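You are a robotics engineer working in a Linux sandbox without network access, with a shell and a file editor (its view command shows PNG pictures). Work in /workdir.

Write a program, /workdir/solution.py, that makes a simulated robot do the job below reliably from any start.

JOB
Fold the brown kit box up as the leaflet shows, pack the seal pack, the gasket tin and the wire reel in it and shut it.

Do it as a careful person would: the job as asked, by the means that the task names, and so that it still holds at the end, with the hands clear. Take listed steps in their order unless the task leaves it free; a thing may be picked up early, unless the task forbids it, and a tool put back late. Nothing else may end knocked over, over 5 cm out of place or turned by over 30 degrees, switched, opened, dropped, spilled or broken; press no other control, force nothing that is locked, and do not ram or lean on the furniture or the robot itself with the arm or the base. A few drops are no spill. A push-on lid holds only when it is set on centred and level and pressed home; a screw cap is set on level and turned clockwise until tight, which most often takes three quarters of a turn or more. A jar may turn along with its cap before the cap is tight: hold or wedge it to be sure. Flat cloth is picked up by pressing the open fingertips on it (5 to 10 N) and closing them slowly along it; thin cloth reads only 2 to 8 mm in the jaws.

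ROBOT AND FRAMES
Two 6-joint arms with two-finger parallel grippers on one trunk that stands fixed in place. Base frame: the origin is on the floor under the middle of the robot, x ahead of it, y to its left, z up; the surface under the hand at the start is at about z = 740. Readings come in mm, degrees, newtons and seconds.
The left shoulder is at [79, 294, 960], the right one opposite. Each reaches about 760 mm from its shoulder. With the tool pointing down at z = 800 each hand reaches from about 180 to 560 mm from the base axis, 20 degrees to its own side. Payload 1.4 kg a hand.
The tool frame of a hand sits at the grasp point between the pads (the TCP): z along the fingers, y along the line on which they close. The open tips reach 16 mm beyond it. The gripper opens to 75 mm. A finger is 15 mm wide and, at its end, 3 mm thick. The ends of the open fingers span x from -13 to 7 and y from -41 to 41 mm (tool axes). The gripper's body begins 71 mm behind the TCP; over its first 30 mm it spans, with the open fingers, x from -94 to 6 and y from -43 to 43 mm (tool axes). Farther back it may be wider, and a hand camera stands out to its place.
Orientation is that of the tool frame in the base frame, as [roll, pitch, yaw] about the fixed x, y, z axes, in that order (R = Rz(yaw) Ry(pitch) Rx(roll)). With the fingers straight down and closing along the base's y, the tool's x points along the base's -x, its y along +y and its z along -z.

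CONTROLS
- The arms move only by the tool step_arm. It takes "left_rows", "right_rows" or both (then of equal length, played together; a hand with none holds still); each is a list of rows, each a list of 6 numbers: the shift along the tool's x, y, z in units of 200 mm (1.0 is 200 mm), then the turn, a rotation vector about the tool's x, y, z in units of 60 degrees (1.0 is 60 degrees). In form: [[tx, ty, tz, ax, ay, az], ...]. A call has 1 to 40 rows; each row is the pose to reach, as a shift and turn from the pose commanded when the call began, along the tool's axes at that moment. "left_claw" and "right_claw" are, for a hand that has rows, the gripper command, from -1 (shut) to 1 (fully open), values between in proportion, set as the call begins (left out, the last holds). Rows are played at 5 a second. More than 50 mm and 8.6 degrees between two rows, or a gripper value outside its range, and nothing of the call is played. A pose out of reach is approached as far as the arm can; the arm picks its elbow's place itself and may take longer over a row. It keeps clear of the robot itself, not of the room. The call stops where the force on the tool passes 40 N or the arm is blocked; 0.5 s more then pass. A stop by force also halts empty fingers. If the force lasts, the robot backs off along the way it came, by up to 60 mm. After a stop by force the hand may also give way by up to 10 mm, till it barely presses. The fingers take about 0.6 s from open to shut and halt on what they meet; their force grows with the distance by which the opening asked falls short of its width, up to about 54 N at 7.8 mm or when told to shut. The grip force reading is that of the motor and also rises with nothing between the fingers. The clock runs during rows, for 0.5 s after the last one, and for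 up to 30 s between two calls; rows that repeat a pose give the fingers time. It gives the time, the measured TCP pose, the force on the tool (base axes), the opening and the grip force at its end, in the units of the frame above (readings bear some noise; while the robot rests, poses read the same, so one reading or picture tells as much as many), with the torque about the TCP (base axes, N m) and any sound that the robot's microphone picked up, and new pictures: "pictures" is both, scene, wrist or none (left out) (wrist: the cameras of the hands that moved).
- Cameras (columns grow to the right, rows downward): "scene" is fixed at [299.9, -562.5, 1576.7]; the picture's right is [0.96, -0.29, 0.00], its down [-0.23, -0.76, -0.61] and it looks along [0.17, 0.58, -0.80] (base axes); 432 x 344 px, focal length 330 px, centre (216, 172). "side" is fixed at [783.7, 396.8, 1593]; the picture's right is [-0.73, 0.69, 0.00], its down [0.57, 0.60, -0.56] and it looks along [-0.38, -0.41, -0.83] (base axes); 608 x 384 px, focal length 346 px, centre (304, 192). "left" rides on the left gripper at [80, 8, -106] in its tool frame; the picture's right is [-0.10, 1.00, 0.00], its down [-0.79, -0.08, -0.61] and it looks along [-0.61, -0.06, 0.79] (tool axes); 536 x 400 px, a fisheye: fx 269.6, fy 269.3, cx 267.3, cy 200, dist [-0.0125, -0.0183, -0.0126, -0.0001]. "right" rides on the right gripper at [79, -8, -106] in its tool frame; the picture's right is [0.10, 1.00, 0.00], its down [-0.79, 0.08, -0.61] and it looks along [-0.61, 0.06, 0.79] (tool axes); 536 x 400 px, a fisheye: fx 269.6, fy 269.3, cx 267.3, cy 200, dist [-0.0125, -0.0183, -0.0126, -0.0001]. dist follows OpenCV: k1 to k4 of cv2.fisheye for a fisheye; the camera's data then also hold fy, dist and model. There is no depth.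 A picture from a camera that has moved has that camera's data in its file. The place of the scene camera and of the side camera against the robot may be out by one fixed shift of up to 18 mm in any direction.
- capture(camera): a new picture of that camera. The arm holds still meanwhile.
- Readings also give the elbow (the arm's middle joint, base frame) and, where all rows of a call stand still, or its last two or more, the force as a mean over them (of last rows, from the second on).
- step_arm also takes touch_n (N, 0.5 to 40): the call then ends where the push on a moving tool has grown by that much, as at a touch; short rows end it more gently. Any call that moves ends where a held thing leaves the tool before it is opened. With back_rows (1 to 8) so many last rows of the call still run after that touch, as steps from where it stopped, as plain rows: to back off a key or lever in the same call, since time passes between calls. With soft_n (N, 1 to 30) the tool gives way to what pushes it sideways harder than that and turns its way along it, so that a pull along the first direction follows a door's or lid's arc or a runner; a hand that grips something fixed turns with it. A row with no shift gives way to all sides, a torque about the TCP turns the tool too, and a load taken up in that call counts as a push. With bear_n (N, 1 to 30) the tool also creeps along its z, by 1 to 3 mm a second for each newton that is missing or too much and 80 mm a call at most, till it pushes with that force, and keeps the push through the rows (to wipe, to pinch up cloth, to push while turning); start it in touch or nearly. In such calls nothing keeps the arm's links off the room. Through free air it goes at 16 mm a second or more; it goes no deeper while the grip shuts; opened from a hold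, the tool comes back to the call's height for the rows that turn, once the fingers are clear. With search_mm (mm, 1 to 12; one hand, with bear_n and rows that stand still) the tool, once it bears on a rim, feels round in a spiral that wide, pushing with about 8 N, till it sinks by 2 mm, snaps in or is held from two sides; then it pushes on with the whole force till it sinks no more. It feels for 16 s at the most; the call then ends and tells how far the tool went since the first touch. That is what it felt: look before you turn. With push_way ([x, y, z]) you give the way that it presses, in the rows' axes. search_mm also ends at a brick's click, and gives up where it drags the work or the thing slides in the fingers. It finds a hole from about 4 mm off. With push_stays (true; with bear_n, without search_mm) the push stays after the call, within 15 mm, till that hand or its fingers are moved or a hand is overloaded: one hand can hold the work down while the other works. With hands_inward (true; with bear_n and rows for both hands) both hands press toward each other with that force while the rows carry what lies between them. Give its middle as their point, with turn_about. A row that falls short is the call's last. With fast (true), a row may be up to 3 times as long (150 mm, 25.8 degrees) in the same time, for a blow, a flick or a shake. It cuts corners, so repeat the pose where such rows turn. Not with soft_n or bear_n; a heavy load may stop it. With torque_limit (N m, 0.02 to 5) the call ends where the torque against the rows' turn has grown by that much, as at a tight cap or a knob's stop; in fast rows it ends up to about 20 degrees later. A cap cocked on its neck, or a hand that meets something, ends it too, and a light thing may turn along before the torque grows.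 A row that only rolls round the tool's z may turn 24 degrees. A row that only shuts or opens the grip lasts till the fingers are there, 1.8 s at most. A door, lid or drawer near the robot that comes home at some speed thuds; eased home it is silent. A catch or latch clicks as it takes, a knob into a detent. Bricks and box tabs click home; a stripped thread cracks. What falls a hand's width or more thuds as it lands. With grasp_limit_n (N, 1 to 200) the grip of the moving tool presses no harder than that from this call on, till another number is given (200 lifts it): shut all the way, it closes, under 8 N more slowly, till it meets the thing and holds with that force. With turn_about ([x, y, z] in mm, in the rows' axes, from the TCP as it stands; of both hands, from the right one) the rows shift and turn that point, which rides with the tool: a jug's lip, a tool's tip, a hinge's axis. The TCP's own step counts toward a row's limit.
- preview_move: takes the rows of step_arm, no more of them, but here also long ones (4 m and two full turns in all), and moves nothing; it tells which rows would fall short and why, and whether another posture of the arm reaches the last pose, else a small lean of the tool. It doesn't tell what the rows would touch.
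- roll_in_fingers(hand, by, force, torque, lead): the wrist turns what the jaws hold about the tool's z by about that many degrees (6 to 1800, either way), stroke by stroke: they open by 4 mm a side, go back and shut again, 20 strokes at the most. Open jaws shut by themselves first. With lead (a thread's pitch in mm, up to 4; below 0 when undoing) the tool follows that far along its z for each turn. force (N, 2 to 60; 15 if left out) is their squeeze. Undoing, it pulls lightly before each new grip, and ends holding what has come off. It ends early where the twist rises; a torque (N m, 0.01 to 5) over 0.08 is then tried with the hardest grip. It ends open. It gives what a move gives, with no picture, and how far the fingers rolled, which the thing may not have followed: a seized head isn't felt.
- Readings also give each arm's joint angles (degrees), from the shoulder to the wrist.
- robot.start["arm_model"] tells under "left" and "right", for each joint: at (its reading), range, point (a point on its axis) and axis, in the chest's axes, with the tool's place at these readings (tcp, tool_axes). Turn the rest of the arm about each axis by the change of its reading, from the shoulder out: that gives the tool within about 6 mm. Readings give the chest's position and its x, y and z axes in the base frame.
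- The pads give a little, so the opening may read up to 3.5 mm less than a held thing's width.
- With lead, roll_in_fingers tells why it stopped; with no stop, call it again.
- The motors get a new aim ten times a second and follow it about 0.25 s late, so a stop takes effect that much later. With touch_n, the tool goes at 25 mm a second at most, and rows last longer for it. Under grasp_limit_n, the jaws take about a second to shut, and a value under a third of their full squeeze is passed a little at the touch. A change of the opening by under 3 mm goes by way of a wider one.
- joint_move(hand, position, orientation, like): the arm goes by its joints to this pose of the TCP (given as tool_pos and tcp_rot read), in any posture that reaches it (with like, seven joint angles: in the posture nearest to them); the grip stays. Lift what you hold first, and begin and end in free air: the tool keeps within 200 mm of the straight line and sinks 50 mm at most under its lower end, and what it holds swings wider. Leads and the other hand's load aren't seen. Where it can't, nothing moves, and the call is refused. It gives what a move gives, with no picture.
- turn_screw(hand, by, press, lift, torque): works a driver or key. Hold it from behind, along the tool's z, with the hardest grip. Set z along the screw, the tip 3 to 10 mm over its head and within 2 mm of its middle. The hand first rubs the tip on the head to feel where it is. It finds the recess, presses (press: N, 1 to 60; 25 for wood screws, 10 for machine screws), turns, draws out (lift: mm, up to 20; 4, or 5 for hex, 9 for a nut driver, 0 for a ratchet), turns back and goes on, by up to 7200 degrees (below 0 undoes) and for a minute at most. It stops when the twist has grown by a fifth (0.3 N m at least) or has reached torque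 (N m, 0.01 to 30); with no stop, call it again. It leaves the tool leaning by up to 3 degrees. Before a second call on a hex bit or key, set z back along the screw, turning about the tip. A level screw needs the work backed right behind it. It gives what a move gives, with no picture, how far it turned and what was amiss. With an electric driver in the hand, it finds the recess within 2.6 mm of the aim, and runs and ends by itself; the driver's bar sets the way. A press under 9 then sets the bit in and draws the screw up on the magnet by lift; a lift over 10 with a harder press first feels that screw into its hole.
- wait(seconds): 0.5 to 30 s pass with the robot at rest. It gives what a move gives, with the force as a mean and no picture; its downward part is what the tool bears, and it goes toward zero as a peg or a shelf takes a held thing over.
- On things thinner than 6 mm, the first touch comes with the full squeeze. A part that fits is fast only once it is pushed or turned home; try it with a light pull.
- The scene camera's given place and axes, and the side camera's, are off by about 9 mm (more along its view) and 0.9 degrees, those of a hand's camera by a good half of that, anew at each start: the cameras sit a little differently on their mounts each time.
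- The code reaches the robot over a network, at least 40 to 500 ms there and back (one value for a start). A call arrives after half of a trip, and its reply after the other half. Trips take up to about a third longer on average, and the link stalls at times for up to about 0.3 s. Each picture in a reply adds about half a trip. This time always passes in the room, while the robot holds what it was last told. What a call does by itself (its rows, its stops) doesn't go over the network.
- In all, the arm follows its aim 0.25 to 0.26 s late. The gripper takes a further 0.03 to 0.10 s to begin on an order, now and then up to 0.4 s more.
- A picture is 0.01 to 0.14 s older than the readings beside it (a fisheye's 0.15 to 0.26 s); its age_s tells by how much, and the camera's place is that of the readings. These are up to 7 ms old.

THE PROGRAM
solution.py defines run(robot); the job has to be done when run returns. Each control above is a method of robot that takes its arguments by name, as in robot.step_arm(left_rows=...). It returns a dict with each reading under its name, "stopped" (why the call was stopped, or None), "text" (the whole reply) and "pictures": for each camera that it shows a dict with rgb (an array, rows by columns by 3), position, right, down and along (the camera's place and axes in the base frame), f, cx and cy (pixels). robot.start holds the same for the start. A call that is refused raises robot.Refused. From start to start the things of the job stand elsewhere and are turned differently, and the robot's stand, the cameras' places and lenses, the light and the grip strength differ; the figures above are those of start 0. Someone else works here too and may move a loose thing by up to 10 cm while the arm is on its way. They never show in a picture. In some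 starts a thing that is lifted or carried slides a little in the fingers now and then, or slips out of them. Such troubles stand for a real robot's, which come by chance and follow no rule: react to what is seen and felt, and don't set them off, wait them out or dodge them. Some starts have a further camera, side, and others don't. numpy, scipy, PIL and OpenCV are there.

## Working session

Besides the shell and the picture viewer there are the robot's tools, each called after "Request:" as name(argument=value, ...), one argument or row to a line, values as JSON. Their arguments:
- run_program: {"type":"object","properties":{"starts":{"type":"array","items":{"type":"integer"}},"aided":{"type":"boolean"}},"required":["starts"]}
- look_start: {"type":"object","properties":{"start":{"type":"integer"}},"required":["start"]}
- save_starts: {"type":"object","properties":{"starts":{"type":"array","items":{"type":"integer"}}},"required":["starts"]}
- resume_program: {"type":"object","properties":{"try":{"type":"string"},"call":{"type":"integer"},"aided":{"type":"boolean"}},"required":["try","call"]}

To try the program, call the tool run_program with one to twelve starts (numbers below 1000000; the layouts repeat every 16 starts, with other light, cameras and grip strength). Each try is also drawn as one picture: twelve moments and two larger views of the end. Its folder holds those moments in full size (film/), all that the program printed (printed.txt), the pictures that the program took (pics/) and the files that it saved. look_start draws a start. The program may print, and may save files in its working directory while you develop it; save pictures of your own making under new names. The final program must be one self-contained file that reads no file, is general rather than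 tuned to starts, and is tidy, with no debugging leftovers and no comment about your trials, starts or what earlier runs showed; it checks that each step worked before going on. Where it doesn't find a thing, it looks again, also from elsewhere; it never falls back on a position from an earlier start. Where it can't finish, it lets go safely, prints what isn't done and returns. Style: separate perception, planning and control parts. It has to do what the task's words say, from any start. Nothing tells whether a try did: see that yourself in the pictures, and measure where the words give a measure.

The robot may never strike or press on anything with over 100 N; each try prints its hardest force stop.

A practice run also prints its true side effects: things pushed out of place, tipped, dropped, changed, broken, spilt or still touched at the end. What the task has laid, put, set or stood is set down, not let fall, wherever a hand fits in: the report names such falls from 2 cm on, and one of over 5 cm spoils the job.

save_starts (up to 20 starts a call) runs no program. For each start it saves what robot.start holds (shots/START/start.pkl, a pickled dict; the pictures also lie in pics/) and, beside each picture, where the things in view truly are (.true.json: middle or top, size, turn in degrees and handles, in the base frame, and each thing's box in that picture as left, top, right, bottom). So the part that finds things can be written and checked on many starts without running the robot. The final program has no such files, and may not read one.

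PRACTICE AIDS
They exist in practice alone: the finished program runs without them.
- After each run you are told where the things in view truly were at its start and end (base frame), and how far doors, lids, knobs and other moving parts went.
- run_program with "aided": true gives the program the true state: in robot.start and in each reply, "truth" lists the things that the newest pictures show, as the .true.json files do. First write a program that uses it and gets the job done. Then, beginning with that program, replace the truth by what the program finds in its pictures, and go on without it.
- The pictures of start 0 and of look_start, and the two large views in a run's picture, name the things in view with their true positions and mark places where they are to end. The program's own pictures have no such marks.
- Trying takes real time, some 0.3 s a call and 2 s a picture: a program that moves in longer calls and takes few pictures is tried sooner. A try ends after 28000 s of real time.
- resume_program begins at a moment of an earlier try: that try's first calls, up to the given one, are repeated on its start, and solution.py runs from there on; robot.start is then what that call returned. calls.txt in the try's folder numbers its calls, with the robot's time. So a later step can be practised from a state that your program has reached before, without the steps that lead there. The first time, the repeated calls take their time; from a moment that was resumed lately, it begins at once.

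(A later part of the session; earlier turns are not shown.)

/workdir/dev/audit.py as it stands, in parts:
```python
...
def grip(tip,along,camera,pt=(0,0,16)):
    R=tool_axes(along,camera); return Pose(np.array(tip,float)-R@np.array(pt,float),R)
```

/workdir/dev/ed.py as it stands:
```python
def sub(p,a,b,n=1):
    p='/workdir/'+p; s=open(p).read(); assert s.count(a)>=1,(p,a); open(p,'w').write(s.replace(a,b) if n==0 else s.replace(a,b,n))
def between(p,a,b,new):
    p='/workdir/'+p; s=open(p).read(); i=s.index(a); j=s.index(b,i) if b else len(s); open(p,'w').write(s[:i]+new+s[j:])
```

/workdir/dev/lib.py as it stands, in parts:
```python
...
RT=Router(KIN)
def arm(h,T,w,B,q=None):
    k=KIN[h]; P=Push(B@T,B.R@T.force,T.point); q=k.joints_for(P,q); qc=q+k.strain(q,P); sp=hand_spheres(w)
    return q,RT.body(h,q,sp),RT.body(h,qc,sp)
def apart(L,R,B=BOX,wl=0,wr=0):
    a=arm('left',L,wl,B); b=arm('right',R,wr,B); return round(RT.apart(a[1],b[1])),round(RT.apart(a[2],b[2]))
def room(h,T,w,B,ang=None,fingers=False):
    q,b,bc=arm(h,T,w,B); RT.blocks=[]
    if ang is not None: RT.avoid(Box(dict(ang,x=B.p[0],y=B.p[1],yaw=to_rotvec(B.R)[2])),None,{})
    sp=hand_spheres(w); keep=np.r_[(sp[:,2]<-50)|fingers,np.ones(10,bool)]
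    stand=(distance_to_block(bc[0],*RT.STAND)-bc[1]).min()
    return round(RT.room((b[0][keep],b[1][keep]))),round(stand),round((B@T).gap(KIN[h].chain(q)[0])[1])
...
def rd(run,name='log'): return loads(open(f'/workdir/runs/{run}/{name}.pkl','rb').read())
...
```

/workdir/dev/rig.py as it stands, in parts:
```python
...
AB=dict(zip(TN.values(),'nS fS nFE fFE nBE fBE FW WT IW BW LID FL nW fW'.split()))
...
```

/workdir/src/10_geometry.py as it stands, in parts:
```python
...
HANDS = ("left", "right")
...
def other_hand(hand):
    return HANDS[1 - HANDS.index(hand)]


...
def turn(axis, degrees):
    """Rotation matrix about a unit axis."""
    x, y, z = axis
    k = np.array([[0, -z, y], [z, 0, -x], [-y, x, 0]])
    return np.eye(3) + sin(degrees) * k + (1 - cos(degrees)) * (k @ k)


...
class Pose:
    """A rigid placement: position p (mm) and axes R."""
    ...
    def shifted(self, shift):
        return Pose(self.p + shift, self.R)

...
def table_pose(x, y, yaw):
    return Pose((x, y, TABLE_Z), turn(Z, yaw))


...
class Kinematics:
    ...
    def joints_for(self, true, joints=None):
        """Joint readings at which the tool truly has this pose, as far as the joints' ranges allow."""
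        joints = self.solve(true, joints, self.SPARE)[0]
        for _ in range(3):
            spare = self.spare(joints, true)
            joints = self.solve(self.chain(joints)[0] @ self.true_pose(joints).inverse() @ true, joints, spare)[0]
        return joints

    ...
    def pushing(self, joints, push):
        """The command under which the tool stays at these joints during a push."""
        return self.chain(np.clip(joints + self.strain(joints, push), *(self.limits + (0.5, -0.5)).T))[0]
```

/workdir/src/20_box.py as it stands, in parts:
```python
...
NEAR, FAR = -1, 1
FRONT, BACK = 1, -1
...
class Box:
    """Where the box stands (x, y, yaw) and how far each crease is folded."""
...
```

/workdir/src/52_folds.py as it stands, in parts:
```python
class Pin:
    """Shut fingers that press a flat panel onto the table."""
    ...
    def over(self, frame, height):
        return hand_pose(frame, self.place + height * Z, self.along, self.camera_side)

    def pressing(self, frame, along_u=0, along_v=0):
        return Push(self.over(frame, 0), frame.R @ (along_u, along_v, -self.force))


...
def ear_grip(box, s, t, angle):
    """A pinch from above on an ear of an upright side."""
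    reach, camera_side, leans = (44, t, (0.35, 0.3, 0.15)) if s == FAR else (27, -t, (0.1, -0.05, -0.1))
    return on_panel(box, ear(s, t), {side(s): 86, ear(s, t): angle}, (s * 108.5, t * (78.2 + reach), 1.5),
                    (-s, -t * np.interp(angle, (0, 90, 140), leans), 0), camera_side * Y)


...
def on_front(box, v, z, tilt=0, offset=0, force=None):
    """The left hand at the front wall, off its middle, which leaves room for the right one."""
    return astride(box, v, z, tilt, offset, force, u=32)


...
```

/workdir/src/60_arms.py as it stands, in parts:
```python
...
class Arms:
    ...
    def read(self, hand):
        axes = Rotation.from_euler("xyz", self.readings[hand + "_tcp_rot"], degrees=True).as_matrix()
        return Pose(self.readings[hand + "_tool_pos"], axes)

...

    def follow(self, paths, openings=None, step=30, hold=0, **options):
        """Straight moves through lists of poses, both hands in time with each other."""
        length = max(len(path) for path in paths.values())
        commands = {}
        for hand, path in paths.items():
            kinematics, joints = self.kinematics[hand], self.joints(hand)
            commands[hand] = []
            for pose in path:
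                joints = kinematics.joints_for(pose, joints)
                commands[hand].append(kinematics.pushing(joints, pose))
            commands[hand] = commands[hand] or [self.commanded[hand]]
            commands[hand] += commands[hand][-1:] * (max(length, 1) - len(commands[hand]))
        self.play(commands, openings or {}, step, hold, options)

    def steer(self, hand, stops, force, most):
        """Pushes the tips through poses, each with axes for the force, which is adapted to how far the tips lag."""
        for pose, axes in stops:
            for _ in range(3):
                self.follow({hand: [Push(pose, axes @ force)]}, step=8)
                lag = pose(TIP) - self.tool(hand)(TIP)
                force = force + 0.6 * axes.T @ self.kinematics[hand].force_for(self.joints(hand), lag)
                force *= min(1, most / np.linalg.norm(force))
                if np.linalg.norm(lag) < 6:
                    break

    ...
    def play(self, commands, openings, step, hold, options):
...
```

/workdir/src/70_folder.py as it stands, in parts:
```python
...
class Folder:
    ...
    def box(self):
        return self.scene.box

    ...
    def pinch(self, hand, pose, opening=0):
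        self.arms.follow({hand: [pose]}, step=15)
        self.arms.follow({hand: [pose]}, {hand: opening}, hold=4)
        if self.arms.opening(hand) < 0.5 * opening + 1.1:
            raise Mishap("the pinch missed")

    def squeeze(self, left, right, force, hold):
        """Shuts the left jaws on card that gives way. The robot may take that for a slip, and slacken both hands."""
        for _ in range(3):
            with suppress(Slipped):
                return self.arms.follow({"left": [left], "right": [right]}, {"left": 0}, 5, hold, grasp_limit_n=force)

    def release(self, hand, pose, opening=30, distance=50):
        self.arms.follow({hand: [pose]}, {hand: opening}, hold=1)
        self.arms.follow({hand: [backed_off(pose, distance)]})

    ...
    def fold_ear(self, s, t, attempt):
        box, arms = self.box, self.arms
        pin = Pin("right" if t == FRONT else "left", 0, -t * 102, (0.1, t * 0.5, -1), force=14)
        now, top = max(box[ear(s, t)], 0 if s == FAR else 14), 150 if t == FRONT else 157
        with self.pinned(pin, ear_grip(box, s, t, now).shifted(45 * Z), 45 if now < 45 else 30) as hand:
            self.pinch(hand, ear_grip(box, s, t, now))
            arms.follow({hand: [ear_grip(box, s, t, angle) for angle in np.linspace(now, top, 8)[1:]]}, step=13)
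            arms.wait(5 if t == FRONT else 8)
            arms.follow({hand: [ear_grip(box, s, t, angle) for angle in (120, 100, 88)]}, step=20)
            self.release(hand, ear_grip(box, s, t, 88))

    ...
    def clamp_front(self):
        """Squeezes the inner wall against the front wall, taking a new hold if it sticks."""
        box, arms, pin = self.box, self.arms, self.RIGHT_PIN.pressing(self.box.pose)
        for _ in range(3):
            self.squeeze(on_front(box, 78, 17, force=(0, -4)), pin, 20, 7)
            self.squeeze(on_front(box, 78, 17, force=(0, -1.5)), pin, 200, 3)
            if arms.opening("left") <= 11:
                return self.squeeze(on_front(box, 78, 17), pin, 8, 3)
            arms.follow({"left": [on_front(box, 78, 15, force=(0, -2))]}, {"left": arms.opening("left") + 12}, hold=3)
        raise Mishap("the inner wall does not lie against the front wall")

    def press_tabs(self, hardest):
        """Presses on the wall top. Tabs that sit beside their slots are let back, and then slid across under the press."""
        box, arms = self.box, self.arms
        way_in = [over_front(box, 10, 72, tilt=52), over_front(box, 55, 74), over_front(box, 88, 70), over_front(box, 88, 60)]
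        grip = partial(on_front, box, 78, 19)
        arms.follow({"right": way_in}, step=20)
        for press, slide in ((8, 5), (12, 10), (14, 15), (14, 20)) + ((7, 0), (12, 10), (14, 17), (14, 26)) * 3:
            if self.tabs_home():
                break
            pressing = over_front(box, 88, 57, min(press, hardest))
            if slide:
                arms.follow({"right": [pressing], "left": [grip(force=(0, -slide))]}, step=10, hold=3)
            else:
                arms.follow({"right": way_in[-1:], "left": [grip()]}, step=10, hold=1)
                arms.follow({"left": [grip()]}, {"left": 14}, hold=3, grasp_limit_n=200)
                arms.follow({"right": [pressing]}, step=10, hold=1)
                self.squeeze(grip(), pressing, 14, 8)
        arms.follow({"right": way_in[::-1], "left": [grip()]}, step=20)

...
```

```bash
cd /workdir && cat src/20_box.py; sed -n 1,225p src/10_geometry.py
```

```text
# ---------------------------------------------------------------- the box

# Box frame: origin on the table under the middle of the base; u away from the robot, v from the lid to the front wall.
CARD = 3.0
NEAR, FAR = -1, 1
FRONT, BACK = 1, -1


class Panel:
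    """A stiff piece of the blank: its outline when flat (anticlockwise), and the crease that joins it to its parent."""

    def __init__(self, parent, outline, crease=(0, 0), outward=(0, 1)):
        self.parent = parent
        self.outline = np.array([(u, v, CARD / 2) for u, v in outline])
        self.crease = vec(*crease, CARD / 2)
        self.axis = np.cross(vec(*outward, 0), Z)
        self.rim, self.rim_normals = rim_points(self.outline, 5)
        hull = self.outline[cv2.convexHull(self.outline[:, :2].astype(np.float32), returnPoints=False)[:, 0]]
        self.normals = np.array([unit(np.cross(b - a, Z)) for a, b in zip(hull, np.roll(hull, -1, 0))])
        self.extents = (self.normals * hull).sum(1)

    def fold(self, angle):
        R = turn(self.axis, angle)
        return Pose(self.crease - R @ self.crease, R)

    def covers(self, points):
        return (points @ self.normals.T < self.extents).all(-1)


def rim_points(outline, spacing):
    """Points along the sides of a level polygon, and the outward direction at each."""
    points, normals = [], []
    for a, b in zip(outline, np.roll(outline, -1, 0)):
        count = round(np.linalg.norm(b - a) / spacing)
        points += [a + (b - a) * (k + 0.5) / count for k in range(count)]
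        normals += [unit(np.cross(b - a, Z))] * count
    return np.array(points), np.array(normals)


def mirrored(half):
    return half + [(-u, v) for u, v in reversed(half)]


def side(s):
    return "near side" if s == NEAR else "far side"


def ear(s, t):
    return ("near " if s == NEAR else "far ") + ("front ear" if t == FRONT else "back ear")


def wing(s):
    return "near wing" if s == NEAR else "far wing"


def make_panels():
    panels = {
        "base": Panel(None, mirrored([(86.5, -81.5), (86.5, 81.5)])),
        "front wall": Panel("base", mirrored([(86.5, 81.5), (86.5, 130.4)]), (0, 81.5), (0, 1)),
        "wall top": Panel("front wall", mirrored([(84.5, 130.4), (84.5, 137.4)]), (0, 130.4), (0, 1)),
        "inner wall": Panel("wall top", mirrored([(83.5, 137.4), (80.5, 184.5), (65, 184.5), (64, 187.3), (30, 187.3),
                                                  (29, 184.5)]), (0, 137.4), (0, 1)),
        "back wall": Panel("base", mirrored([(86.5, -130.5), (86.5, -81.5)]), (0, -81.5), (0, -1)),
        "lid": Panel("back wall", mirrored([(82, -283.5), (82, -130.5)]), (0, -130.5), (0, -1)),
        "flap": Panel("lid", mirrored([(64, -323.5), (77, -283.5)]), (0, -283.5), (0, -1)),
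    }
    for s in (NEAR, FAR):
        def on_side(points):
            return [(s * u, v) for u, v in points][::s]
        panels[side(s)] = Panel("base", on_side([(86.5, -78.2), (135.5, -78.2), (135.5, 78.2), (86.5, 78.2)]),
                                (s * 86.5, 0), (s, 0))
        panels[ear(s, FRONT)] = Panel(side(s), on_side([(89, 78.2), (133.5, 78.2), (133.5, 117.5), (123, 137.3),
                                                        (89, 137.3)]), (0, 78.2), (0, 1))
        panels[ear(s, BACK)] = Panel(side(s), on_side([(89, -135.5), (123, -135.5), (133.3, -114), (133.3, -78.2),
                                                       (89, -78.2)]), (0, -78.2), (0, -1))
        panels[wing(s)] = Panel("lid", on_side([(82, -275.8), (121.7, -260.7), (121.7, -183.5), (112.5, -164.7),
                                                (103.5, -151.9), (94.7, -143.6), (82, -137.2)]), (s * 82, 0), (s, 0))
    return panels


PANELS = make_panels()


def panel_pose(name, angles):
    """Takes points of the flat blank to where they are in the box frame at these crease angles."""
    panel = PANELS[name]
    if panel.parent is None:
        return Pose()
    return panel_pose(panel.parent, angles) @ panel.fold(angles.get(name, 0))


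class Box:
    """Where the box stands (x, y, yaw) and how far each crease is folded."""

    NAMES = ["x", "y", "yaw"] + [name for name in PANELS if name != "base"]

    def __init__(self, values):
        self.values = {name: float(values.get(name, 0)) for name in self.NAMES}
        self.pose = table_pose(self["x"], self["y"], self["yaw"])
        self.panels = {"base": self.pose}
        for name in self.NAMES[3:]:
            self.panels[name] = self.panels[PANELS[name].parent] @ PANELS[name].fold(self[name])

    def __getitem__(self, name):
        return self.values[name]

    def changed(self, values):
        return Box({**self.values, **values})

    def rates(self, name, points):
        """How fast points of a panel move with each of the box's values."""
        rates = np.zeros((len(self.NAMES), len(points), 3))
        rates[:3] = np.broadcast_arrays(X, Y, np.radians(np.cross(Z, points - self.pose.p)))
        while name != "base":
            panel, pose = PANELS[name], self.panels[name]
            rates[self.NAMES.index(name)] = np.radians(np.cross(pose.R @ panel.axis, points - pose(panel.crease)))
            name = panel.parent
        return rates

    def first_hit(self, eye, points):
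        """Where the ray from the eye through each point meets card first, as a share of the way to the point.

        Also gives the upward part of the normal of that face; the more it has, the brighter it is lit.
        """
        first, upward = np.full(len(points), np.inf), np.zeros(len(points))
        for name, panel in PANELS.items():
            pose = self.panels[name]
            start, rays = pose.inverse()(eye), (points - eye) @ pose.R
            share = (CARD / 2 - start[2]) / (rays[:, 2] + 1e-9)
            hit = (share > 0) & (share < first) & panel.covers(start + share[:, None] * rays)
            first[hit], upward[hit] = share[hit], pose.R[2, 2] * np.sign(start[2])
        return first, upward
import math
from collections import namedtuple
from contextlib import contextmanager, suppress
from functools import cached_property, partial

import cv2
import numpy as np
from scipy.optimize import least_squares, lsq_linear
from scipy.spatial.transform import Rotation

HANDS = ("left", "right")
TABLE_Z = 740.0
X, Y, Z = np.eye(3)
TIP = np.array([3.0, 0, 16])  # between the fingertips, in the tool frame


def other_hand(hand):
    return HANDS[1 - HANDS.index(hand)]


# ---------------------------------------------------------------- geometry

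def vec(*values):
    return np.array(values, float)


def unit(v):
    v = np.asarray(v, float)
    return v / np.linalg.norm(v)


def sin(degrees):
    return math.sin(math.radians(degrees))


def cos(degrees):
    return math.cos(math.radians(degrees))


def turn(axis, degrees):
    """Rotation matrix about a unit axis."""
    x, y, z = axis
    k = np.array([[0, -z, y], [z, 0, -x], [-y, x, 0]])
    return np.eye(3) + sin(degrees) * k + (1 - cos(degrees)) * (k @ k)


def from_rotvec(degrees):
    angle = math.sqrt(degrees[0] ** 2 + degrees[1] ** 2 + degrees[2] ** 2)
    return turn(np.asarray(degrees) / angle, angle) if angle > 1e-9 else np.eye(3)


def to_rotvec(matrix):
    return Rotation.from_matrix(matrix).as_rotvec(degrees=True)


class Pose:
    """A rigid placement: position p (mm) and axes R."""

    force, point = np.zeros(3), TIP

    def __init__(self, p=(0, 0, 0), R=None):
        self.p = np.array(p, float)
        self.R = np.eye(3) if R is None else R

    def __matmul__(self, other):
        return Pose(self.p + self.R @ other.p, self.R @ other.R)

    def __call__(self, points):
        return np.asarray(points, float) @ self.R.T + self.p

    def inverse(self):
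        return Pose(-self.R.T @ self.p, self.R.T)

    def shifted(self, shift):
        return Pose(self.p + shift, self.R)

    def towards(self, other, share):
        return Pose(self.p + (other.p - self.p) * share,
                    self.R @ from_rotvec(to_rotvec(self.R.T @ other.R) * share))

    def gap(self, other):
        """Distance (mm) and angle (degrees) to another pose."""
        return np.linalg.norm(other.p - self.p), np.linalg.norm(to_rotvec(self.R.T @ other.R))


class Push(Pose):
    """A tool pose at which a point of the fingers is to exert a force (N)."""

    def __init__(self, pose, force, point=TIP):
        super().__init__(pose.p, pose.R)
        self.force = np.array(force, float)
        self.point = point


def small_pose(six):
    return Pose(six[:3], from_rotvec(six[3:6]))


def table_pose(x, y, yaw):
    return Pose((x, y, TABLE_Z), turn(Z, yaw))


def tool_axes(along, camera_side):
    """Tool axes with the fingers along one direction and the camera towards another."""
    z = unit(along)
    x = unit(np.asarray(camera_side, float) - z * np.dot(camera_side, z))
    return np.column_stack([x, np.cross(z, x), z])


class Kinematics:
    """One arm as its motors see it, and a calibrated map to where the tool truly is."""

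    # prior spread of: joint zeros, sag per N m, foot of the arm, camera mount
    SPREAD = np.array([2.5] * 6 + [0.05, 0.08, 0.08, 0.6, 0.6, 0.2] + [6] * 3 + [0.6] * 3 + [5] * 3 + [0.5] * 3)

    STIFFNESS = vec(80, 80, 80, 10, 10, 10)  # N m per radian
    SPARE, LEAST_ELBOW = vec(2, 2, 26, 2, 2, 2), 20  # degrees

    def __init__(self, start, hand):
        model = start["arm_model"][hand]
        used = [i for i, axis in enumerate(model["axis"]) if np.linalg.norm(axis) > 0.5]
        chest = Pose(start["chest position"], np.array(start["chest axes"]).T)
        self.used = used
        self.home = np.array(model["at"])[used]
        self.limits = np.array(model["range"])[used]
        self.points = chest(np.array(model["point"])[used])
        self.axes = [unit(chest.R @ model["axis"][i]) for i in used]
        axes = Rotation.from_matrix(chest.R @ np.array(model["tool_axes"]).T).as_matrix()
        self.tool = Pose(chest(model["tcp"]), axes)
        self.errors = np.zeros(len(self.SPREAD))
        self.mount = Pose()
        self.tool_in_camera = Pose()

    def chain(self, joints):
        """Tool pose, and a point and the direction of each joint's axis."""
        R, t, points, axes = np.eye(3), np.zeros(3), [], []
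        for point, axis, angle in zip(self.points, self.axes, joints - self.home):
            p, a = R @ point + t, R @ axis
            step = turn(a, angle)
            R, t = step @ R, step @ (t - p) + p
            points.append(p)
            axes.append(a)
        return Pose(t, R) @ self.tool, np.array(points), np.array(axes)

    def solve(self, pose, joints=None, spare=0):
        """Joint angles for a pose, and by how much they miss it. At a limit the tool leans about its fingertips."""
        joints = np.array(self.home if joints is None else joints, float)
        low, high = self.limits[:, 0] + spare, self.limits[:, 1] - spare
        weights, damping = np.ones(6), 5.5 * np.eye(6)
        for _ in range(40):
            tool, points, axes = self.chain(joints)
            tip = tool(TIP)
            miss = np.r_[pose(TIP) - tip, 3.5 * to_rotvec(pose.R @ tool.R.T)]
            jacobian = np.vstack([np.cross(axes, tip - points).T, 200 * axes.T])
            step = np.degrees(np.linalg.solve(jacobian.T @ jacobian + damping ** 2, jacobian.T @ miss))
            if (((joints > high - 0.1) & (step > 0)) | ((joints < low + 0.1) & (step < 0))).any():
                weights[3:] = 0.1
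            if weights[3] < 1:
                step = np.degrees(lsq_linear(np.vstack([jacobian * weights[:, None], damping]), np.r_[miss * weights, np.zeros(6)],
                                             np.radians([low - joints, high - joints]), "bvls").x)
            joints = np.clip(joints + step * min(1, 20 / (np.abs(step).max() + 1e-9)), low, high)
            if np.abs(step).max() < 0.02:
                break
        return joints, np.linalg.norm(miss)

    def posture(self, joints):
        """Joint angles together with the rough gravity torque on each joint."""
        tool, points, axes = self.chain(joints)
        masses = [(tool((-44, 0, -110)), 10, 6), (points[3], 12, 3), (points[2], 16, 2)]
        torques = np.zeros(6)
        for centre, weight, carried_by in masses:
            arms = centre - points[:carried_by]
            torques[:carried_by] += weight * (arms[:, 0] * axes[:carried_by, 1] - arms[:, 1] * axes[:carried_by, 0]) / 1000
        return joints, torques

    def camera_pose(self, posture, errors=None):
        errors = self.errors if errors is None else errors
        joints, torques = posture
        tool = self.chain(joints + errors[:6] + errors[6:12] * torques)[0]
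        centre = Pose((400, 0, 800))
        foot = centre @ small_pose(errors[12:18]) @ centre.inverse()
        return foot @ tool @ Pose(errors[18:21]) @ self.mount @ Pose(R=from_rotvec(errors[21:24]))

    def true_pose(self, joints):
        return self.camera_pose(self.posture(joints)) @ self.tool_in_camera

    def joints_for(self, true, joints=None):
        """Joint readings at which the tool truly has this pose, as far as the joints' ranges allow."""
        joints = self.solve(true, joints, self.SPARE)[0]
        for _ in range(3):
            spare = self.spare(joints, true)
            joints = self.solve(self.chain(joints)[0] @ self.true_pose(joints).inverse() @ true, joints, spare)[0]
        return joints

    def spare(self, joints, push):
        """How far the readings keep from the ends of their ranges, so that the elbow is bent and the wrist can push.

        The arm truly stands tilted about its tool, which may stretch the elbow and bend the wrist more than is read.
        """
        tool, points, axes = self.chain(joints)
        tilt = to_rotvec(self.true_pose(joints).R @ tool.R.T) * (1, 1, 0)
        jacobian = np.vstack([np.cross(axes, tool.p - points).T, 200 * axes.T])
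        more = np.linalg.solve(jacobian.T @ jacobian + 30 * np.eye(6), jacobian[3:].T @ (200 * tilt))
        squares = 2 * joints[2] * more[2]
        elbow = math.sqrt(max(joints[2] ** 2 + squares, self.LEAST_ELBOW ** 2))
        spare = self.SPARE.copy()
        spare[2] = max(spare[2], math.sqrt(self.LEAST_ELBOW ** 2 + max(0, -squares)) - self.limits[2, 0])
        spare[3] += max(0, self.strain(joints, push)[3], more[3] + (joints[2] + more[2] - elbow) / 2 - 1)
        return spare

    def strain(self, joints, push):
        """How far the soft joints give way (degrees) during a push."""
        tool, points, axes = self.chain(joints)
        return np.degrees(np.cross(axes, (tool(push.point) - points) / 1000) @ push.force / self.STIFFNESS)

    def force_for(self, joints, shift):
        """The force that it takes to move the tips by this much against the soft joints."""
        tool, points, axes = self.chain(joints)
        levers = np.cross(axes, tool(TIP) - points)
        return np.linalg.solve(levers.T @ (levers / self.STIFFNESS[:, None]), shift) * 1000

    def pushing(self, joints, push):
        """The command under which the tool stays at these joints during a push."""
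        return self.chain(np.clip(joints + self.strain(joints, push), *(self.limits + (0.5, -0.5)).T))[0]
```

```bash
cd /workdir && cp -r src old/src_075 && cat > /tmp/e1.py <<'EOF'
exec(open('/workdir/dev/ed.py').read())
# 1 squeeze
between('src/60_arms.py','    def follow(self','    def steer(','''    def commands(self, paths):
        """Equally long lists of commands that give these true poses. A hand with no poses stays."""
        length = max(len(path) for path in paths.values())
        commands = {}
        for hand, path in paths.items():
            kinematics, joints = self.kinematics[hand], self.joints(hand)
            commands[hand] = []
            for pose in path:
                joints = kinematics.joints_for(pose, joints)
                commands[hand].append(kinematics.pushing(joints, pose))
            commands[hand] = commands[hand] or [self.commanded[hand]]
            commands[hand] += commands[hand][-1:] * (max(length, 1) - len(commands[hand]))
        return commands

    def follow(self, paths, openings=None, step=30, hold=0, **options):
        """Straight moves through lists of poses, both hands in time with each other."""
        self.play(self.commands(paths), openings or {}, step, hold, options)

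    def squeeze(self, hand, pose, hold, opening=0, **options):
        """Shuts the jaws on card that gives way. The robot may take that for a slip and slacken both hands; this is undone."""
        commands = self.commands({hand: [pose], other_hand(hand): []})
        for hands in ([hand], HANDS, HANDS, HANDS):
            with suppress(Slipped):
                return self.play({name: commands[name] for name in hands}, {hand: opening}, 5, hold, options)

''')
sub('src/70_folder.py','self.arms.follow({hand: [pose]}, {hand: opening}, hold=4)\n        if','self.arms.squeeze(hand, pose, 4, opening)\n        if')
between('src/70_folder.py','    def squeeze(self','    def release(','')
sub('src/70_folder.py','box, arms, pin = self.box, self.arms, self.RIGHT_PIN.pressing(self.box.pose)','box, arms = self.box, self.arms')
sub('src/70_folder.py','self.squeeze(on_front(box, 78, 17, force=(0, -4)), pin, 20, 7)','arms.squeeze("left", on_front(box, 78, 17, force=(0, -4)), 7, grasp_limit_n=20)')
sub('src/70_folder.py','self.squeeze(on_front(box, 78, 17, force=(0, -1.5)), pin, 200, 3)','arms.squeeze("left", on_front(box, 78, 17, force=(0, -1.5)), 3, grasp_limit_n=200)')
sub('src/70_folder.py','self.squeeze(on_front(box, 78, 17), pin, 8, 3)','arms.squeeze("left", on_front(box, 78, 17), 3, grasp_limit_n=8)')
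sub('src/70_folder.py','self.squeeze(grip(), pressing, 14, 8)','arms.squeeze("left", grip(), 8, grasp_limit_n=14)')
EOF
python3 /tmp/e1.py
cat > /tmp/t.py <<'EOF'
exec(open('/workdir/dev/lib.py').read())
b0=Box(dict()); b0.pose=Pose()
ang={'near side':84,'far side':84,'near front ear':85,'far front ear':85,'lid':17,'flap':17}
for s in (FAR,NEAR):
  a=dict(ang); 
  if s==NEAR: a['far back ear']=91
  for u in (-s*20,-s*40,-s*55):
    for along,cs in (((0.1,-0.3,-1),Y),((0.1,-0.5,-1),Y),((0.3*s,-0.3,-1),Y),((0.1,-0.3,-1),-X),((0.25,-0.3,-1),(-1,1,0)),((0.0,-0.2,-1),Y)):
      out=[]
      for x in (403,445):
        B=table_pose(x,15,0); p=Pin('left',u,-112,along,cs,12); L=p.pressing(Pose())
        ap=min(min(apart(L,ear_grip(b0,s,BACK,k).shifted(z*Z),B,0,w)) for k,z,w in ((0 if s==FAR else 14,45,45),(0 if s==FAR else 14,0,45),(22,0,0)))
        out.append((ap,room('left',L,0,B,a),room('left',p.over(Pose(),12),0,B,a,True)[0]))
      print(s,u,along,cs,out)
EOF
python3 /tmp/t.py
```

```text
1 -20 (0.1, -0.3, -1) [0. 1. 0.] [(6, (43, 107, 0), 12), (1, (43, 115, 0), 12)]
1 -20 (0.1, -0.5, -1) [0. 1. 0.] [(9, (37, 102, 0), 11), (5, (37, 126, 0), 11)]
1 -20 (0.3, -0.3, -1) [0. 1. 0.] [(33, (27, 77, 0), 11), (26, (27, 105, 0), 11)]
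1 -20 (0.1, -0.3, -1) [-1. -0. -0.] [(-41, (33, 54, 0), 11), (-45, (33, 96, 0), 11)]
1 -20 (0.25, -0.3, -1) (-1, 1, 0) [(-20, (29, 60, 0), 12), (-20, (29, 100, 0), 12)]
1 -20 (0.0, -0.2, -1) [0. 1. 0.] [(-2, (52, 105, 0), 12), (-6, (51, 71, 1), 12)]
1 -40 (0.1, -0.3, -1) [0. 1. 0.] [(26, (31, 87, 0), 12), (21, (31, 116, 0), 12)]
1 -40 (0.1, -0.5, -1) [0. 1. 0.] [(29, (27, 83, 0), 11), (24, (27, 119, 0), 11)]
1 -40 (0.3, -0.3, -1) [0. 1. 0.] [(52, (18, 62, 0), 11), (31, (18, 95, 0), 11)]
1 -40 (0.1, -0.3, -1) [-1. -0. -0.] [(-20, (43, 35, 0), 11), (-24, (43, 76, 0), 11)]
1 -40 (0.25, -0.3, -1) (-1, 1, 0) [(-2, (29, 41, 0), 12), (-2, (29, 81, 0), 12)]
1 -40 (0.0, -0.2, -1) [0. 1. 0.] [(10, (38, 104, 0), 12), (0, (38, 91, 0), 12)]
1 -55 (0.1, -0.3, -1) [0. 1. 0.] [(42, (22, 73, 0), 12), (26, (22, 112, 0), 12)]
1 -55 (0.1, -0.5, -1) [0. 1. 0.] [(44, (18, 69, 0), 11), (35, (18, 109, 0), 11)]
1 -55 (0.3, -0.3, -1) [0. 1. 0.] [(63, (14, 50, 0), 10), (35, (14, 83, 0), 10)]
1 -55 (0.1, -0.3, -1) [-1. -0. -0.] [(-4, (30, 20, 0), 11), (-8, (30, 61, 0), 11)]
1 -55 (0.25, -0.3, -1) (-1, 1, 0) [(12, (22, 27, 0), 12), (12, (22, 66, 0), 12)]
1 -55 (0.0, -0.2, -1) [0. 1. 0.] [(19, (29, 89, 0), 12), (6, (29, 102, 0), 12)]
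-1 20 (0.1, -0.3, -1) [0. 1. 0.] [(-42, (22, 115, 0), 12), (-42, (22, 80, 0), 12)]
-1 20 (0.1, -0.5, -1) [0. 1. 0.] [(-25, (14, 125, 0), 11), (-22, (14, 125, 0), 11)]
-1 20 (-0.3, -0.3, -1) [0. 1. 0.] [(-8, (12, 78, 9), 11), (-5, (10, 82, 16), 10)]
-1 20 (0.1, -0.3, -1) [-1. -0. -0.] [(1, (12, 94, 0), 6), (2, (11, 84, 1), 6)]
-1 20 (0.25, -0.3, -1) (-1, 1, 0) [(-26, (20, 98, 0), 12), (-24, (20, 103, 0), 12)]
-1 20 (0.0, -0.2, -1) [0. 1. 0.] [(-55, (24, 71, 1), 12), (-43, (22, 74, 7), 12)]
-1 40 (0.1, -0.3, -1) [0. 1. 0.] [(-41, (21, 107, 0), 12), (-34, (19, 76, 3), 11)]
-1 40 (0.1, -0.5, -1) [0. 1. 0.] [(-5, (13, 128, 0), 10), (-4, (13, 111, 0), 10)]
-1 40 (-0.3, -0.3, -1) [0. 1. 0.] [(4, (13, 80, 12), 11), (6, (11, 83, 20), 7)]
-1 40 (0.1, -0.3, -1) [-1. -0. -0.] [(-5, (10, 109, 0), 6), (0, (8, 85, 4), 4)]
-1 40 (0.25, -0.3, -1) (-1, 1, 0) [(-23, (14, 118, 0), 12), (-22, (13, 78, 0), 12)]
-1 40 (0.0, -0.2, -1) [0. 1. 0.] [(-41, (23, 73, 4), 12), (-34, (19, 76, 10), 11)]
-1 55 (0.1, -0.3, -1) [0. 1. 0.] [(-33, (18, 91, 0), 12), (-25, (14, 76, 5), 11)]
-1 55 (0.1, -0.5, -1) [0. 1. 0.] [(-3, (10, 126, 0), 10), (-2, (10, 93, 0), 10)]
-1 55 (-0.3, -0.3, -1) [0. 1. 0.] [(13, (13, 81, 15), 10), (14, (9, 84, 22), 6)]
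-1 55 (0.1, -0.3, -1) [-1. -0. -0.] [(-2, (11, 89, 0), 7), (3, (8, 86, 7), 3)]
-1 55 (0.25, -0.3, -1) (-1, 1, 0) [(-17, (15, 111, 0), 12), (-13, (13, 79, 3), 10)]
-1 55 (0.0, -0.2, -1) [0. 1. 0.] [(-31, (19, 74, 6), 12), (-25, (14, 76, 13), 11)]
```

```bash
cd /workdir && cat > /tmp/t.py <<'EOF'
exec(open('/workdir/dev/lib.py').read())
b0=Box(dict()); b0.pose=Pose()
ang={'near side':84,'far side':84,'near front ear':85,'far front ear':85,'lid':17,'flap':17}
for s in (NEAR,):
  a=dict(ang); res=[]
  if s==NEAR: a['far back ear']=91
  R={x:[arm('right',ear_grip(b0,s,BACK,k).shifted(z*Z),w,table_pose(x,15,0)) for k,z,w in ((14,45,45),(14,0,45),(22,0,0))] for x in (403,445)}
  for u in (0,20,45):
    for lu in (-0.35,-0.15,0.1):
     for lv in (-0.3,-0.55,-0.8):
      for sw in (0,-30,-60,-90,-120,-150):
        out=[]
        for x in (403,445):
          B=table_pose(x,15,0); p=Pin('left',u,-116,(lu,lv,-1),turn(Z,sw)@-X,8); L=p.pressing(Pose()); l=arm('left',L,0,B)
          ap=min(min(RT.apart(l[1],r[1]),RT.apart(l[2],r[2])) for r in R[x])
          if ap<12: break
          out.append((round(ap),room('left',L,0,B,a),room('left',p.over(Pose(),12),0,B,a,True)[0]))
        else: res.append((min(min(o[0]-15,o[1][0],o[2]+3)-o[1][2]/2 for o in out),u,lu,lv,sw,out))
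  for r in sorted(res,reverse=True)[:10]: print(r)
EOF
time python3 /tmp/t.py
python3 - <<'EOF'
exec(open('/workdir/dev/lib.py').read())
import os
for r in sorted(glob.glob('/workdir/runs/07[0-5]_*')):
    if not os.path.exists(r+'/ins.pkl'): continue
    try: I=rd(os.path.basename(r),'ins')
    except Exception as e: continue
    for i in I:
        if 'near front ear' in i['expected'] and len(i['expected'])==2: print(os.path.basename(r),*[f"{i['truth'][k]:.1f}" for k in ('back wall','far back ear','near back ear')],end=' | '); break
EOF
```

```text
(7.0, 20, 0.1, -0.55, -30, [(25, (7, 107, 0), 8), (25, (7, 118, 0), 8)])
(6.0, 0, 0.1, -0.8, -30, [(21, (7, 87, 0), 7), (21, (7, 128, 0), 7)])
(4.5, 45, 0.1, -0.55, -30, [(33, (5, 132, 0), 4), (34, (5, 90, 1), 3)])
(4.0, 20, 0.1, -0.8, -60, [(27, (4, 134, 0), 4), (27, (4, 140, 0), 4)])
(4.0, 0, -0.15, -0.8, -60, [(29, (4, 139, 0), 9), (29, (4, 116, 0), 9)])
(3.5, 45, -0.15, -0.8, -90, [(32, (4, 134, 0), 4), (31, (4, 91, 1), 4)])
(3.0, 45, 0.1, -0.8, -60, [(43, (4, 142, 0), 0), (44, (4, 125, 0), 0)])
(3.0, 20, 0.1, -0.55, 0, [(20, (5, 97, 0), 0), (20, (5, 125, 0), 0)])
(3.0, 20, 0.1, -0.8, -30, [(38, (5, 107, 0), 0), (38, (5, 137, 0), 0)])
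(2.0, 45, 0.1, -0.55, 0, [(17, (4, 122, 0), 1), (17, (4, 97, 0), 1)])
070_start17 -0.0 -0.1 0.6 | 070_start18 0.0 -1.1 -1.2 | 070_start22 0.7 -1.3 -1.3 | 070_start23 -0.0 -1.1 -1.0 | 070_start25 -0.0 -1.1 -0.9 | 070_start28 -0.0 -1.2 -0.9 | 070_start29 -0.0 -1.1 -1.3 | 070_start32 -0.0 -1.1 -1.0 | 070_start35 0.0 -1.1 -0.9 | 070_start37 -0.0 -0.8 0.5 | 070_start42 -0.0 0.1 -1.0 | 072_start20 -0.0 -0.9 -0.9 | 072_start24 -0.0 -1.1 -1.2 | 072_start30 0.6 -1.3 -1.4 | 072_start31 -0.0 -1.2 -0.9 | 072_start33 -0.0 -1.2 -0.8 | 072_start37 0.0 -1.2 -1.3 | 072_start38 0.7 -1.3 -1.3 | 072_start42 -0.0 -1.2 -0.9 | 072_start43 -0.0 -1.2 -1.0 | 072_start44 -0.0 -1.1 -0.7 | 072_start45 -0.0 -1.1 -1.1 | 072_start50 -0.0 -1.0 -1.0 | 074_start63 0.2 -1.1 -0.9 | 074_start64 -0.0 -1.1 -1.0 | 074_start65 -0.0 -1.1 -0.9 | 074_start66 -0.0 -1.1 -1.1 | 074_start67 -0.0 -1.1 -1.2 | 074_start68 -0.0 -1.2 -0.8 | 074_start69 -0.0 -1.1 -1.2 | 074_start70 0.8 -1.1 -1.0 | 074_start71 -0.0 -1.2 -1.0 | 074_start72 -0.0 -1.1 -1.0 | 074_start73 -0.0 -1.1 -1.0 | 074_start74 -0.0 -1.1 -1.1 | 075_start75 0.3 -1.1 -0.8 | 075_start76 -0.0 -1.1 -0.9 | 075_start77 -0.0 -1.1 -0.8 | 075_start78 2.3 -1.2 -1.0 | 075_start79 0.0 -1.1 -0.9 | 075_start80 -0.0 -1.2 -1.1 | 075_start82 -0.0 -1.1 -0.8 | 075_start84 -0.0 -1.1 -0.9 | 075_start85 -0.0 0.1 0.1 | 075_start86 0.0 0.1 0.1 | 
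real	0m4.547s
user	0m4.589s
sys	0m0.034s
```

```bash
cd /workdir && python3 - <<'EOF'
exec(open('/workdir/dev/lib.py').read())
for r in ('075_start78','072_start30','074_start70','072_start38','075_start75'):
    I=rd(r,'ins'); print(r)
    for i in I:
        if 'far back ear' in i['expected']: break
        print('   ',list(i['expected'])[:2],*[f"{AB[k]} {i['truth'][k]:.1f}" for k in ('back wall','lid','flap','near side','far side')])
EOF
grep -E -A40 "== 6" runs/075_start78*/dev.txt | tail -22
```

```text
075_start78
    [] BW 0.0 LID -0.0 FL -0.0 nS 0.2 fS 0.1
    [] BW 0.0 LID 0.0 FL -0.0 nS 0.2 fS 0.1
    [] BW 0.0 LID -0.0 FL 0.0 nS 0.2 fS 0.0
    ['back wall', 'lid'] BW -0.0 LID 12.5 FL 1.2 nS 0.2 fS 0.1
    ['near side', 'far side'] BW 2.0 LID 11.6 FL 18.0 nS 24.4 fS 18.0
    ['far side'] BW 2.4 LID 11.7 FL 18.0 nS 24.3 fS 80.8
    ['near side'] BW 2.5 LID 11.9 FL 18.0 nS 80.9 fS 77.4
    ['far front ear', 'far side'] BW 1.8 LID 14.8 FL 17.9 nS 80.8 fS 81.0
    ['near front ear', 'near side'] BW 2.3 LID 16.4 FL 17.9 nS 81.1 fS 80.9
072_start30
    [] BW 0.0 LID 0.0 FL -0.0 nS 0.1 fS 0.1
    [] BW 0.0 LID 0.0 FL -0.0 nS 0.1 fS 0.1
    ['back wall', 'lid'] BW -0.0 LID 11.2 FL 1.2 nS 0.1 fS 0.1
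    ['near side', 'far side'] BW 4.4 LID 37.1 FL 1.4 nS 0.3 fS 19.1
    [] BW 4.7 LID 35.0 FL 1.4 nS 0.3 fS 19.1
    [] BW 4.8 LID 35.1 FL 1.4 nS 0.3 fS 19.0
    [] BW 4.8 LID 35.0 FL 1.4 nS 0.3 fS 19.0
    ['near side', 'far side'] BW 1.8 LID 10.4 FL 19.1 nS 22.3 fS 19.0
    ['far side'] BW 2.3 LID 10.6 FL 19.1 nS 22.3 fS 81.1
    ['near side'] BW 2.4 LID 11.8 FL 19.1 nS 81.9 fS 78.3
    ['far front ear', 'far side'] BW 2.2 LID 14.7 FL 19.0 nS 81.8 fS 81.2
    ['near front ear', 'near side'] BW 0.6 LID 15.8 FL 19.0 nS 80.2 fS 81.2
074_start70
    [] BW 0.0 LID -0.0 FL 0.0 nS 0.1 fS 0.0
    [] BW 0.0 LID -0.0 FL 0.0 nS 0.1 fS 0.0
    ['back wall', 'lid'] BW -0.0 LID 12.2 FL 1.2 nS 0.1 fS 0.0
    ['near side', 'far side'] BW 0.4 LID 11.6 FL 17.3 nS 23.4 fS 19.9
    ['far side'] BW 0.8 LID 12.0 FL 17.3 nS 23.4 fS 80.7
    ['near side'] BW 0.9 LID 12.4 FL 17.3 nS 81.2 fS 78.3
    ['far front ear', 'far side'] BW 0.0 LID 14.2 FL 17.3 nS 81.1 fS 80.9
    ['near front ear', 'near side'] BW 0.8 LID 16.1 FL 17.2 nS 81.4 fS 80.8
072_start38
    [] BW 0.0 LID 0.0 FL 0.0 nS 0.0 fS 0.0
    [] BW 0.0 LID 0.0 FL 0.0 nS 0.0 fS 0.0
    ['back wall', 'lid'] BW -0.0 LID 11.9 FL 1.2 nS 0.1 fS 0.1
    ['near side', 'far side'] BW 0.6 LID 11.3 FL 18.1 nS 24.0 fS 19.2
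    ['far side'] BW 1.0 LID 11.6 FL 18.1 nS 23.9 fS 80.7
    ['near side'] BW 1.0 LID 11.9 FL 18.1 nS 81.1 fS 77.9
    ['far front ear', 'far side'] BW 0.2 LID 13.1 FL 18.1 nS 81.1 fS 80.9
    ['near front ear', 'near side'] BW 0.7 LID 14.3 FL 17.9 nS 81.4 fS 80.8
075_start75
    [] BW 0.0 LID -0.0 FL 0.0 nS 0.1 fS 0.1
    [] BW 0.0 LID 0.0 FL 0.0 nS 0.1 fS 0.1
    ['back wall', 'lid'] BW -0.0 LID 0.0 FL 0.0 nS 0.1 fS 0.0
    [] BW -0.0 LID 0.0 FL 0.0 nS 0.0 fS 0.0
    ['back wall', 'lid'] BW -0.0 LID 2.6 FL 0.7 nS 0.1 fS 0.1
    ['back wall', 'lid'] BW -0.0 LID 10.1 FL 1.3 nS 0.1 fS 0.1
    ['near side', 'far side'] BW 0.0 LID 10.6 FL 17.8 nS 22.7 fS 20.5
    ['far side'] BW 0.2 LID 10.9 FL 17.8 nS 22.7 fS 80.7
    ['near side'] BW 0.2 LID 11.2 FL 17.8 nS 82.2 fS 78.1
    [] BW 0.0 LID 14.3 FL 17.8 nS 82.1 fS 78.1
    ['far front ear', 'far side'] BW 0.0 LID 14.4 FL 17.8 nS 82.1 fS 80.9
    ['near front ear', 'near side'] BW 0.3 LID 15.3 FL 17.8 nS 82.4 fS 80.9
  MISHAP ('stopped in row 20 (right hand): the held thing left the tool; the commanded pose is now the measured one',) ['play:1678', 'play:2560', 'follow:1606', 'fold_ear:1974']
  anchor left [0.8 1.1] [1.1 0.5] False
  anchor right [12.2  1.2] [5.1 0.6] False
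[355] t861 n4 q0.81 at 429,79,-30.5 err 6.3,1.5,0.5 LID=17/20 fS=63/65 fBE=-2/-2
[369] t888 n4 q0.82 at 420,23,-11.7 err 3.1,0.0,0.3 
[381] t910 n4 q0.79 at 425,19,-9.1 err 6.1,0.3,-0.1 
[395] t932 n4 q0.80 at 425,18,-7.4 err 5.7,0.8,-0.4 
  # 400 ['stopped in row 17 (right hand): the held thing left the tool; the commanded pose is now the measured one']
  MISHAP ('stopped in row 17 (right hand): the held thing left the tool; the commanded pose is now the measured one',) ['play:1678', 'play:2560', 'follow:1606', 'fold_ear:1974']
  anchor left [2.4 0.4] [1.  0.2] False
  anchor right [2.9 0.6] [1.6 0.3] False
[412] t965 n4 q0.82 at 410,60,-30.3 err 6.5,1.3,-0.3 fS=64/65 fBE=-2/-2
[425] t991 n4 q0.85 at 418,21,-13.4 err 3.7,0.0,0.6 
[438] t1014 n4 q0.82 at 422,20,-12.0 err 6.7,0.5,0.0 
[451] t1035 n4 q0.81 at 423,18,-10.1 err 6.5,1.1,-0.1 
  # 456 ['stopped in row 16 (right hand): the held thing left the tool; the commanded pose is now the measured one']
  MISHAP ('stopped in row 16 (right hand): the held thing left the tool; the commanded pose is now the measured one',) ['play:1678', 'play:2560', 'follow:1606', 'fold_ear:1974']
  anchor left [4.1 0.5] [1.9 0.2] False
  anchor right [3.8 0.6] [1.1 0.2] False
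[468] t1067 n4 q0.82 at 410,58,-31.9 err 6.1,1.4,0.1 fS=64/65 fBE=-1/-2
('FAILED', Failed('it did not work in 3 tries'))
== end 6 call 468 clock 1067 real 1705
```

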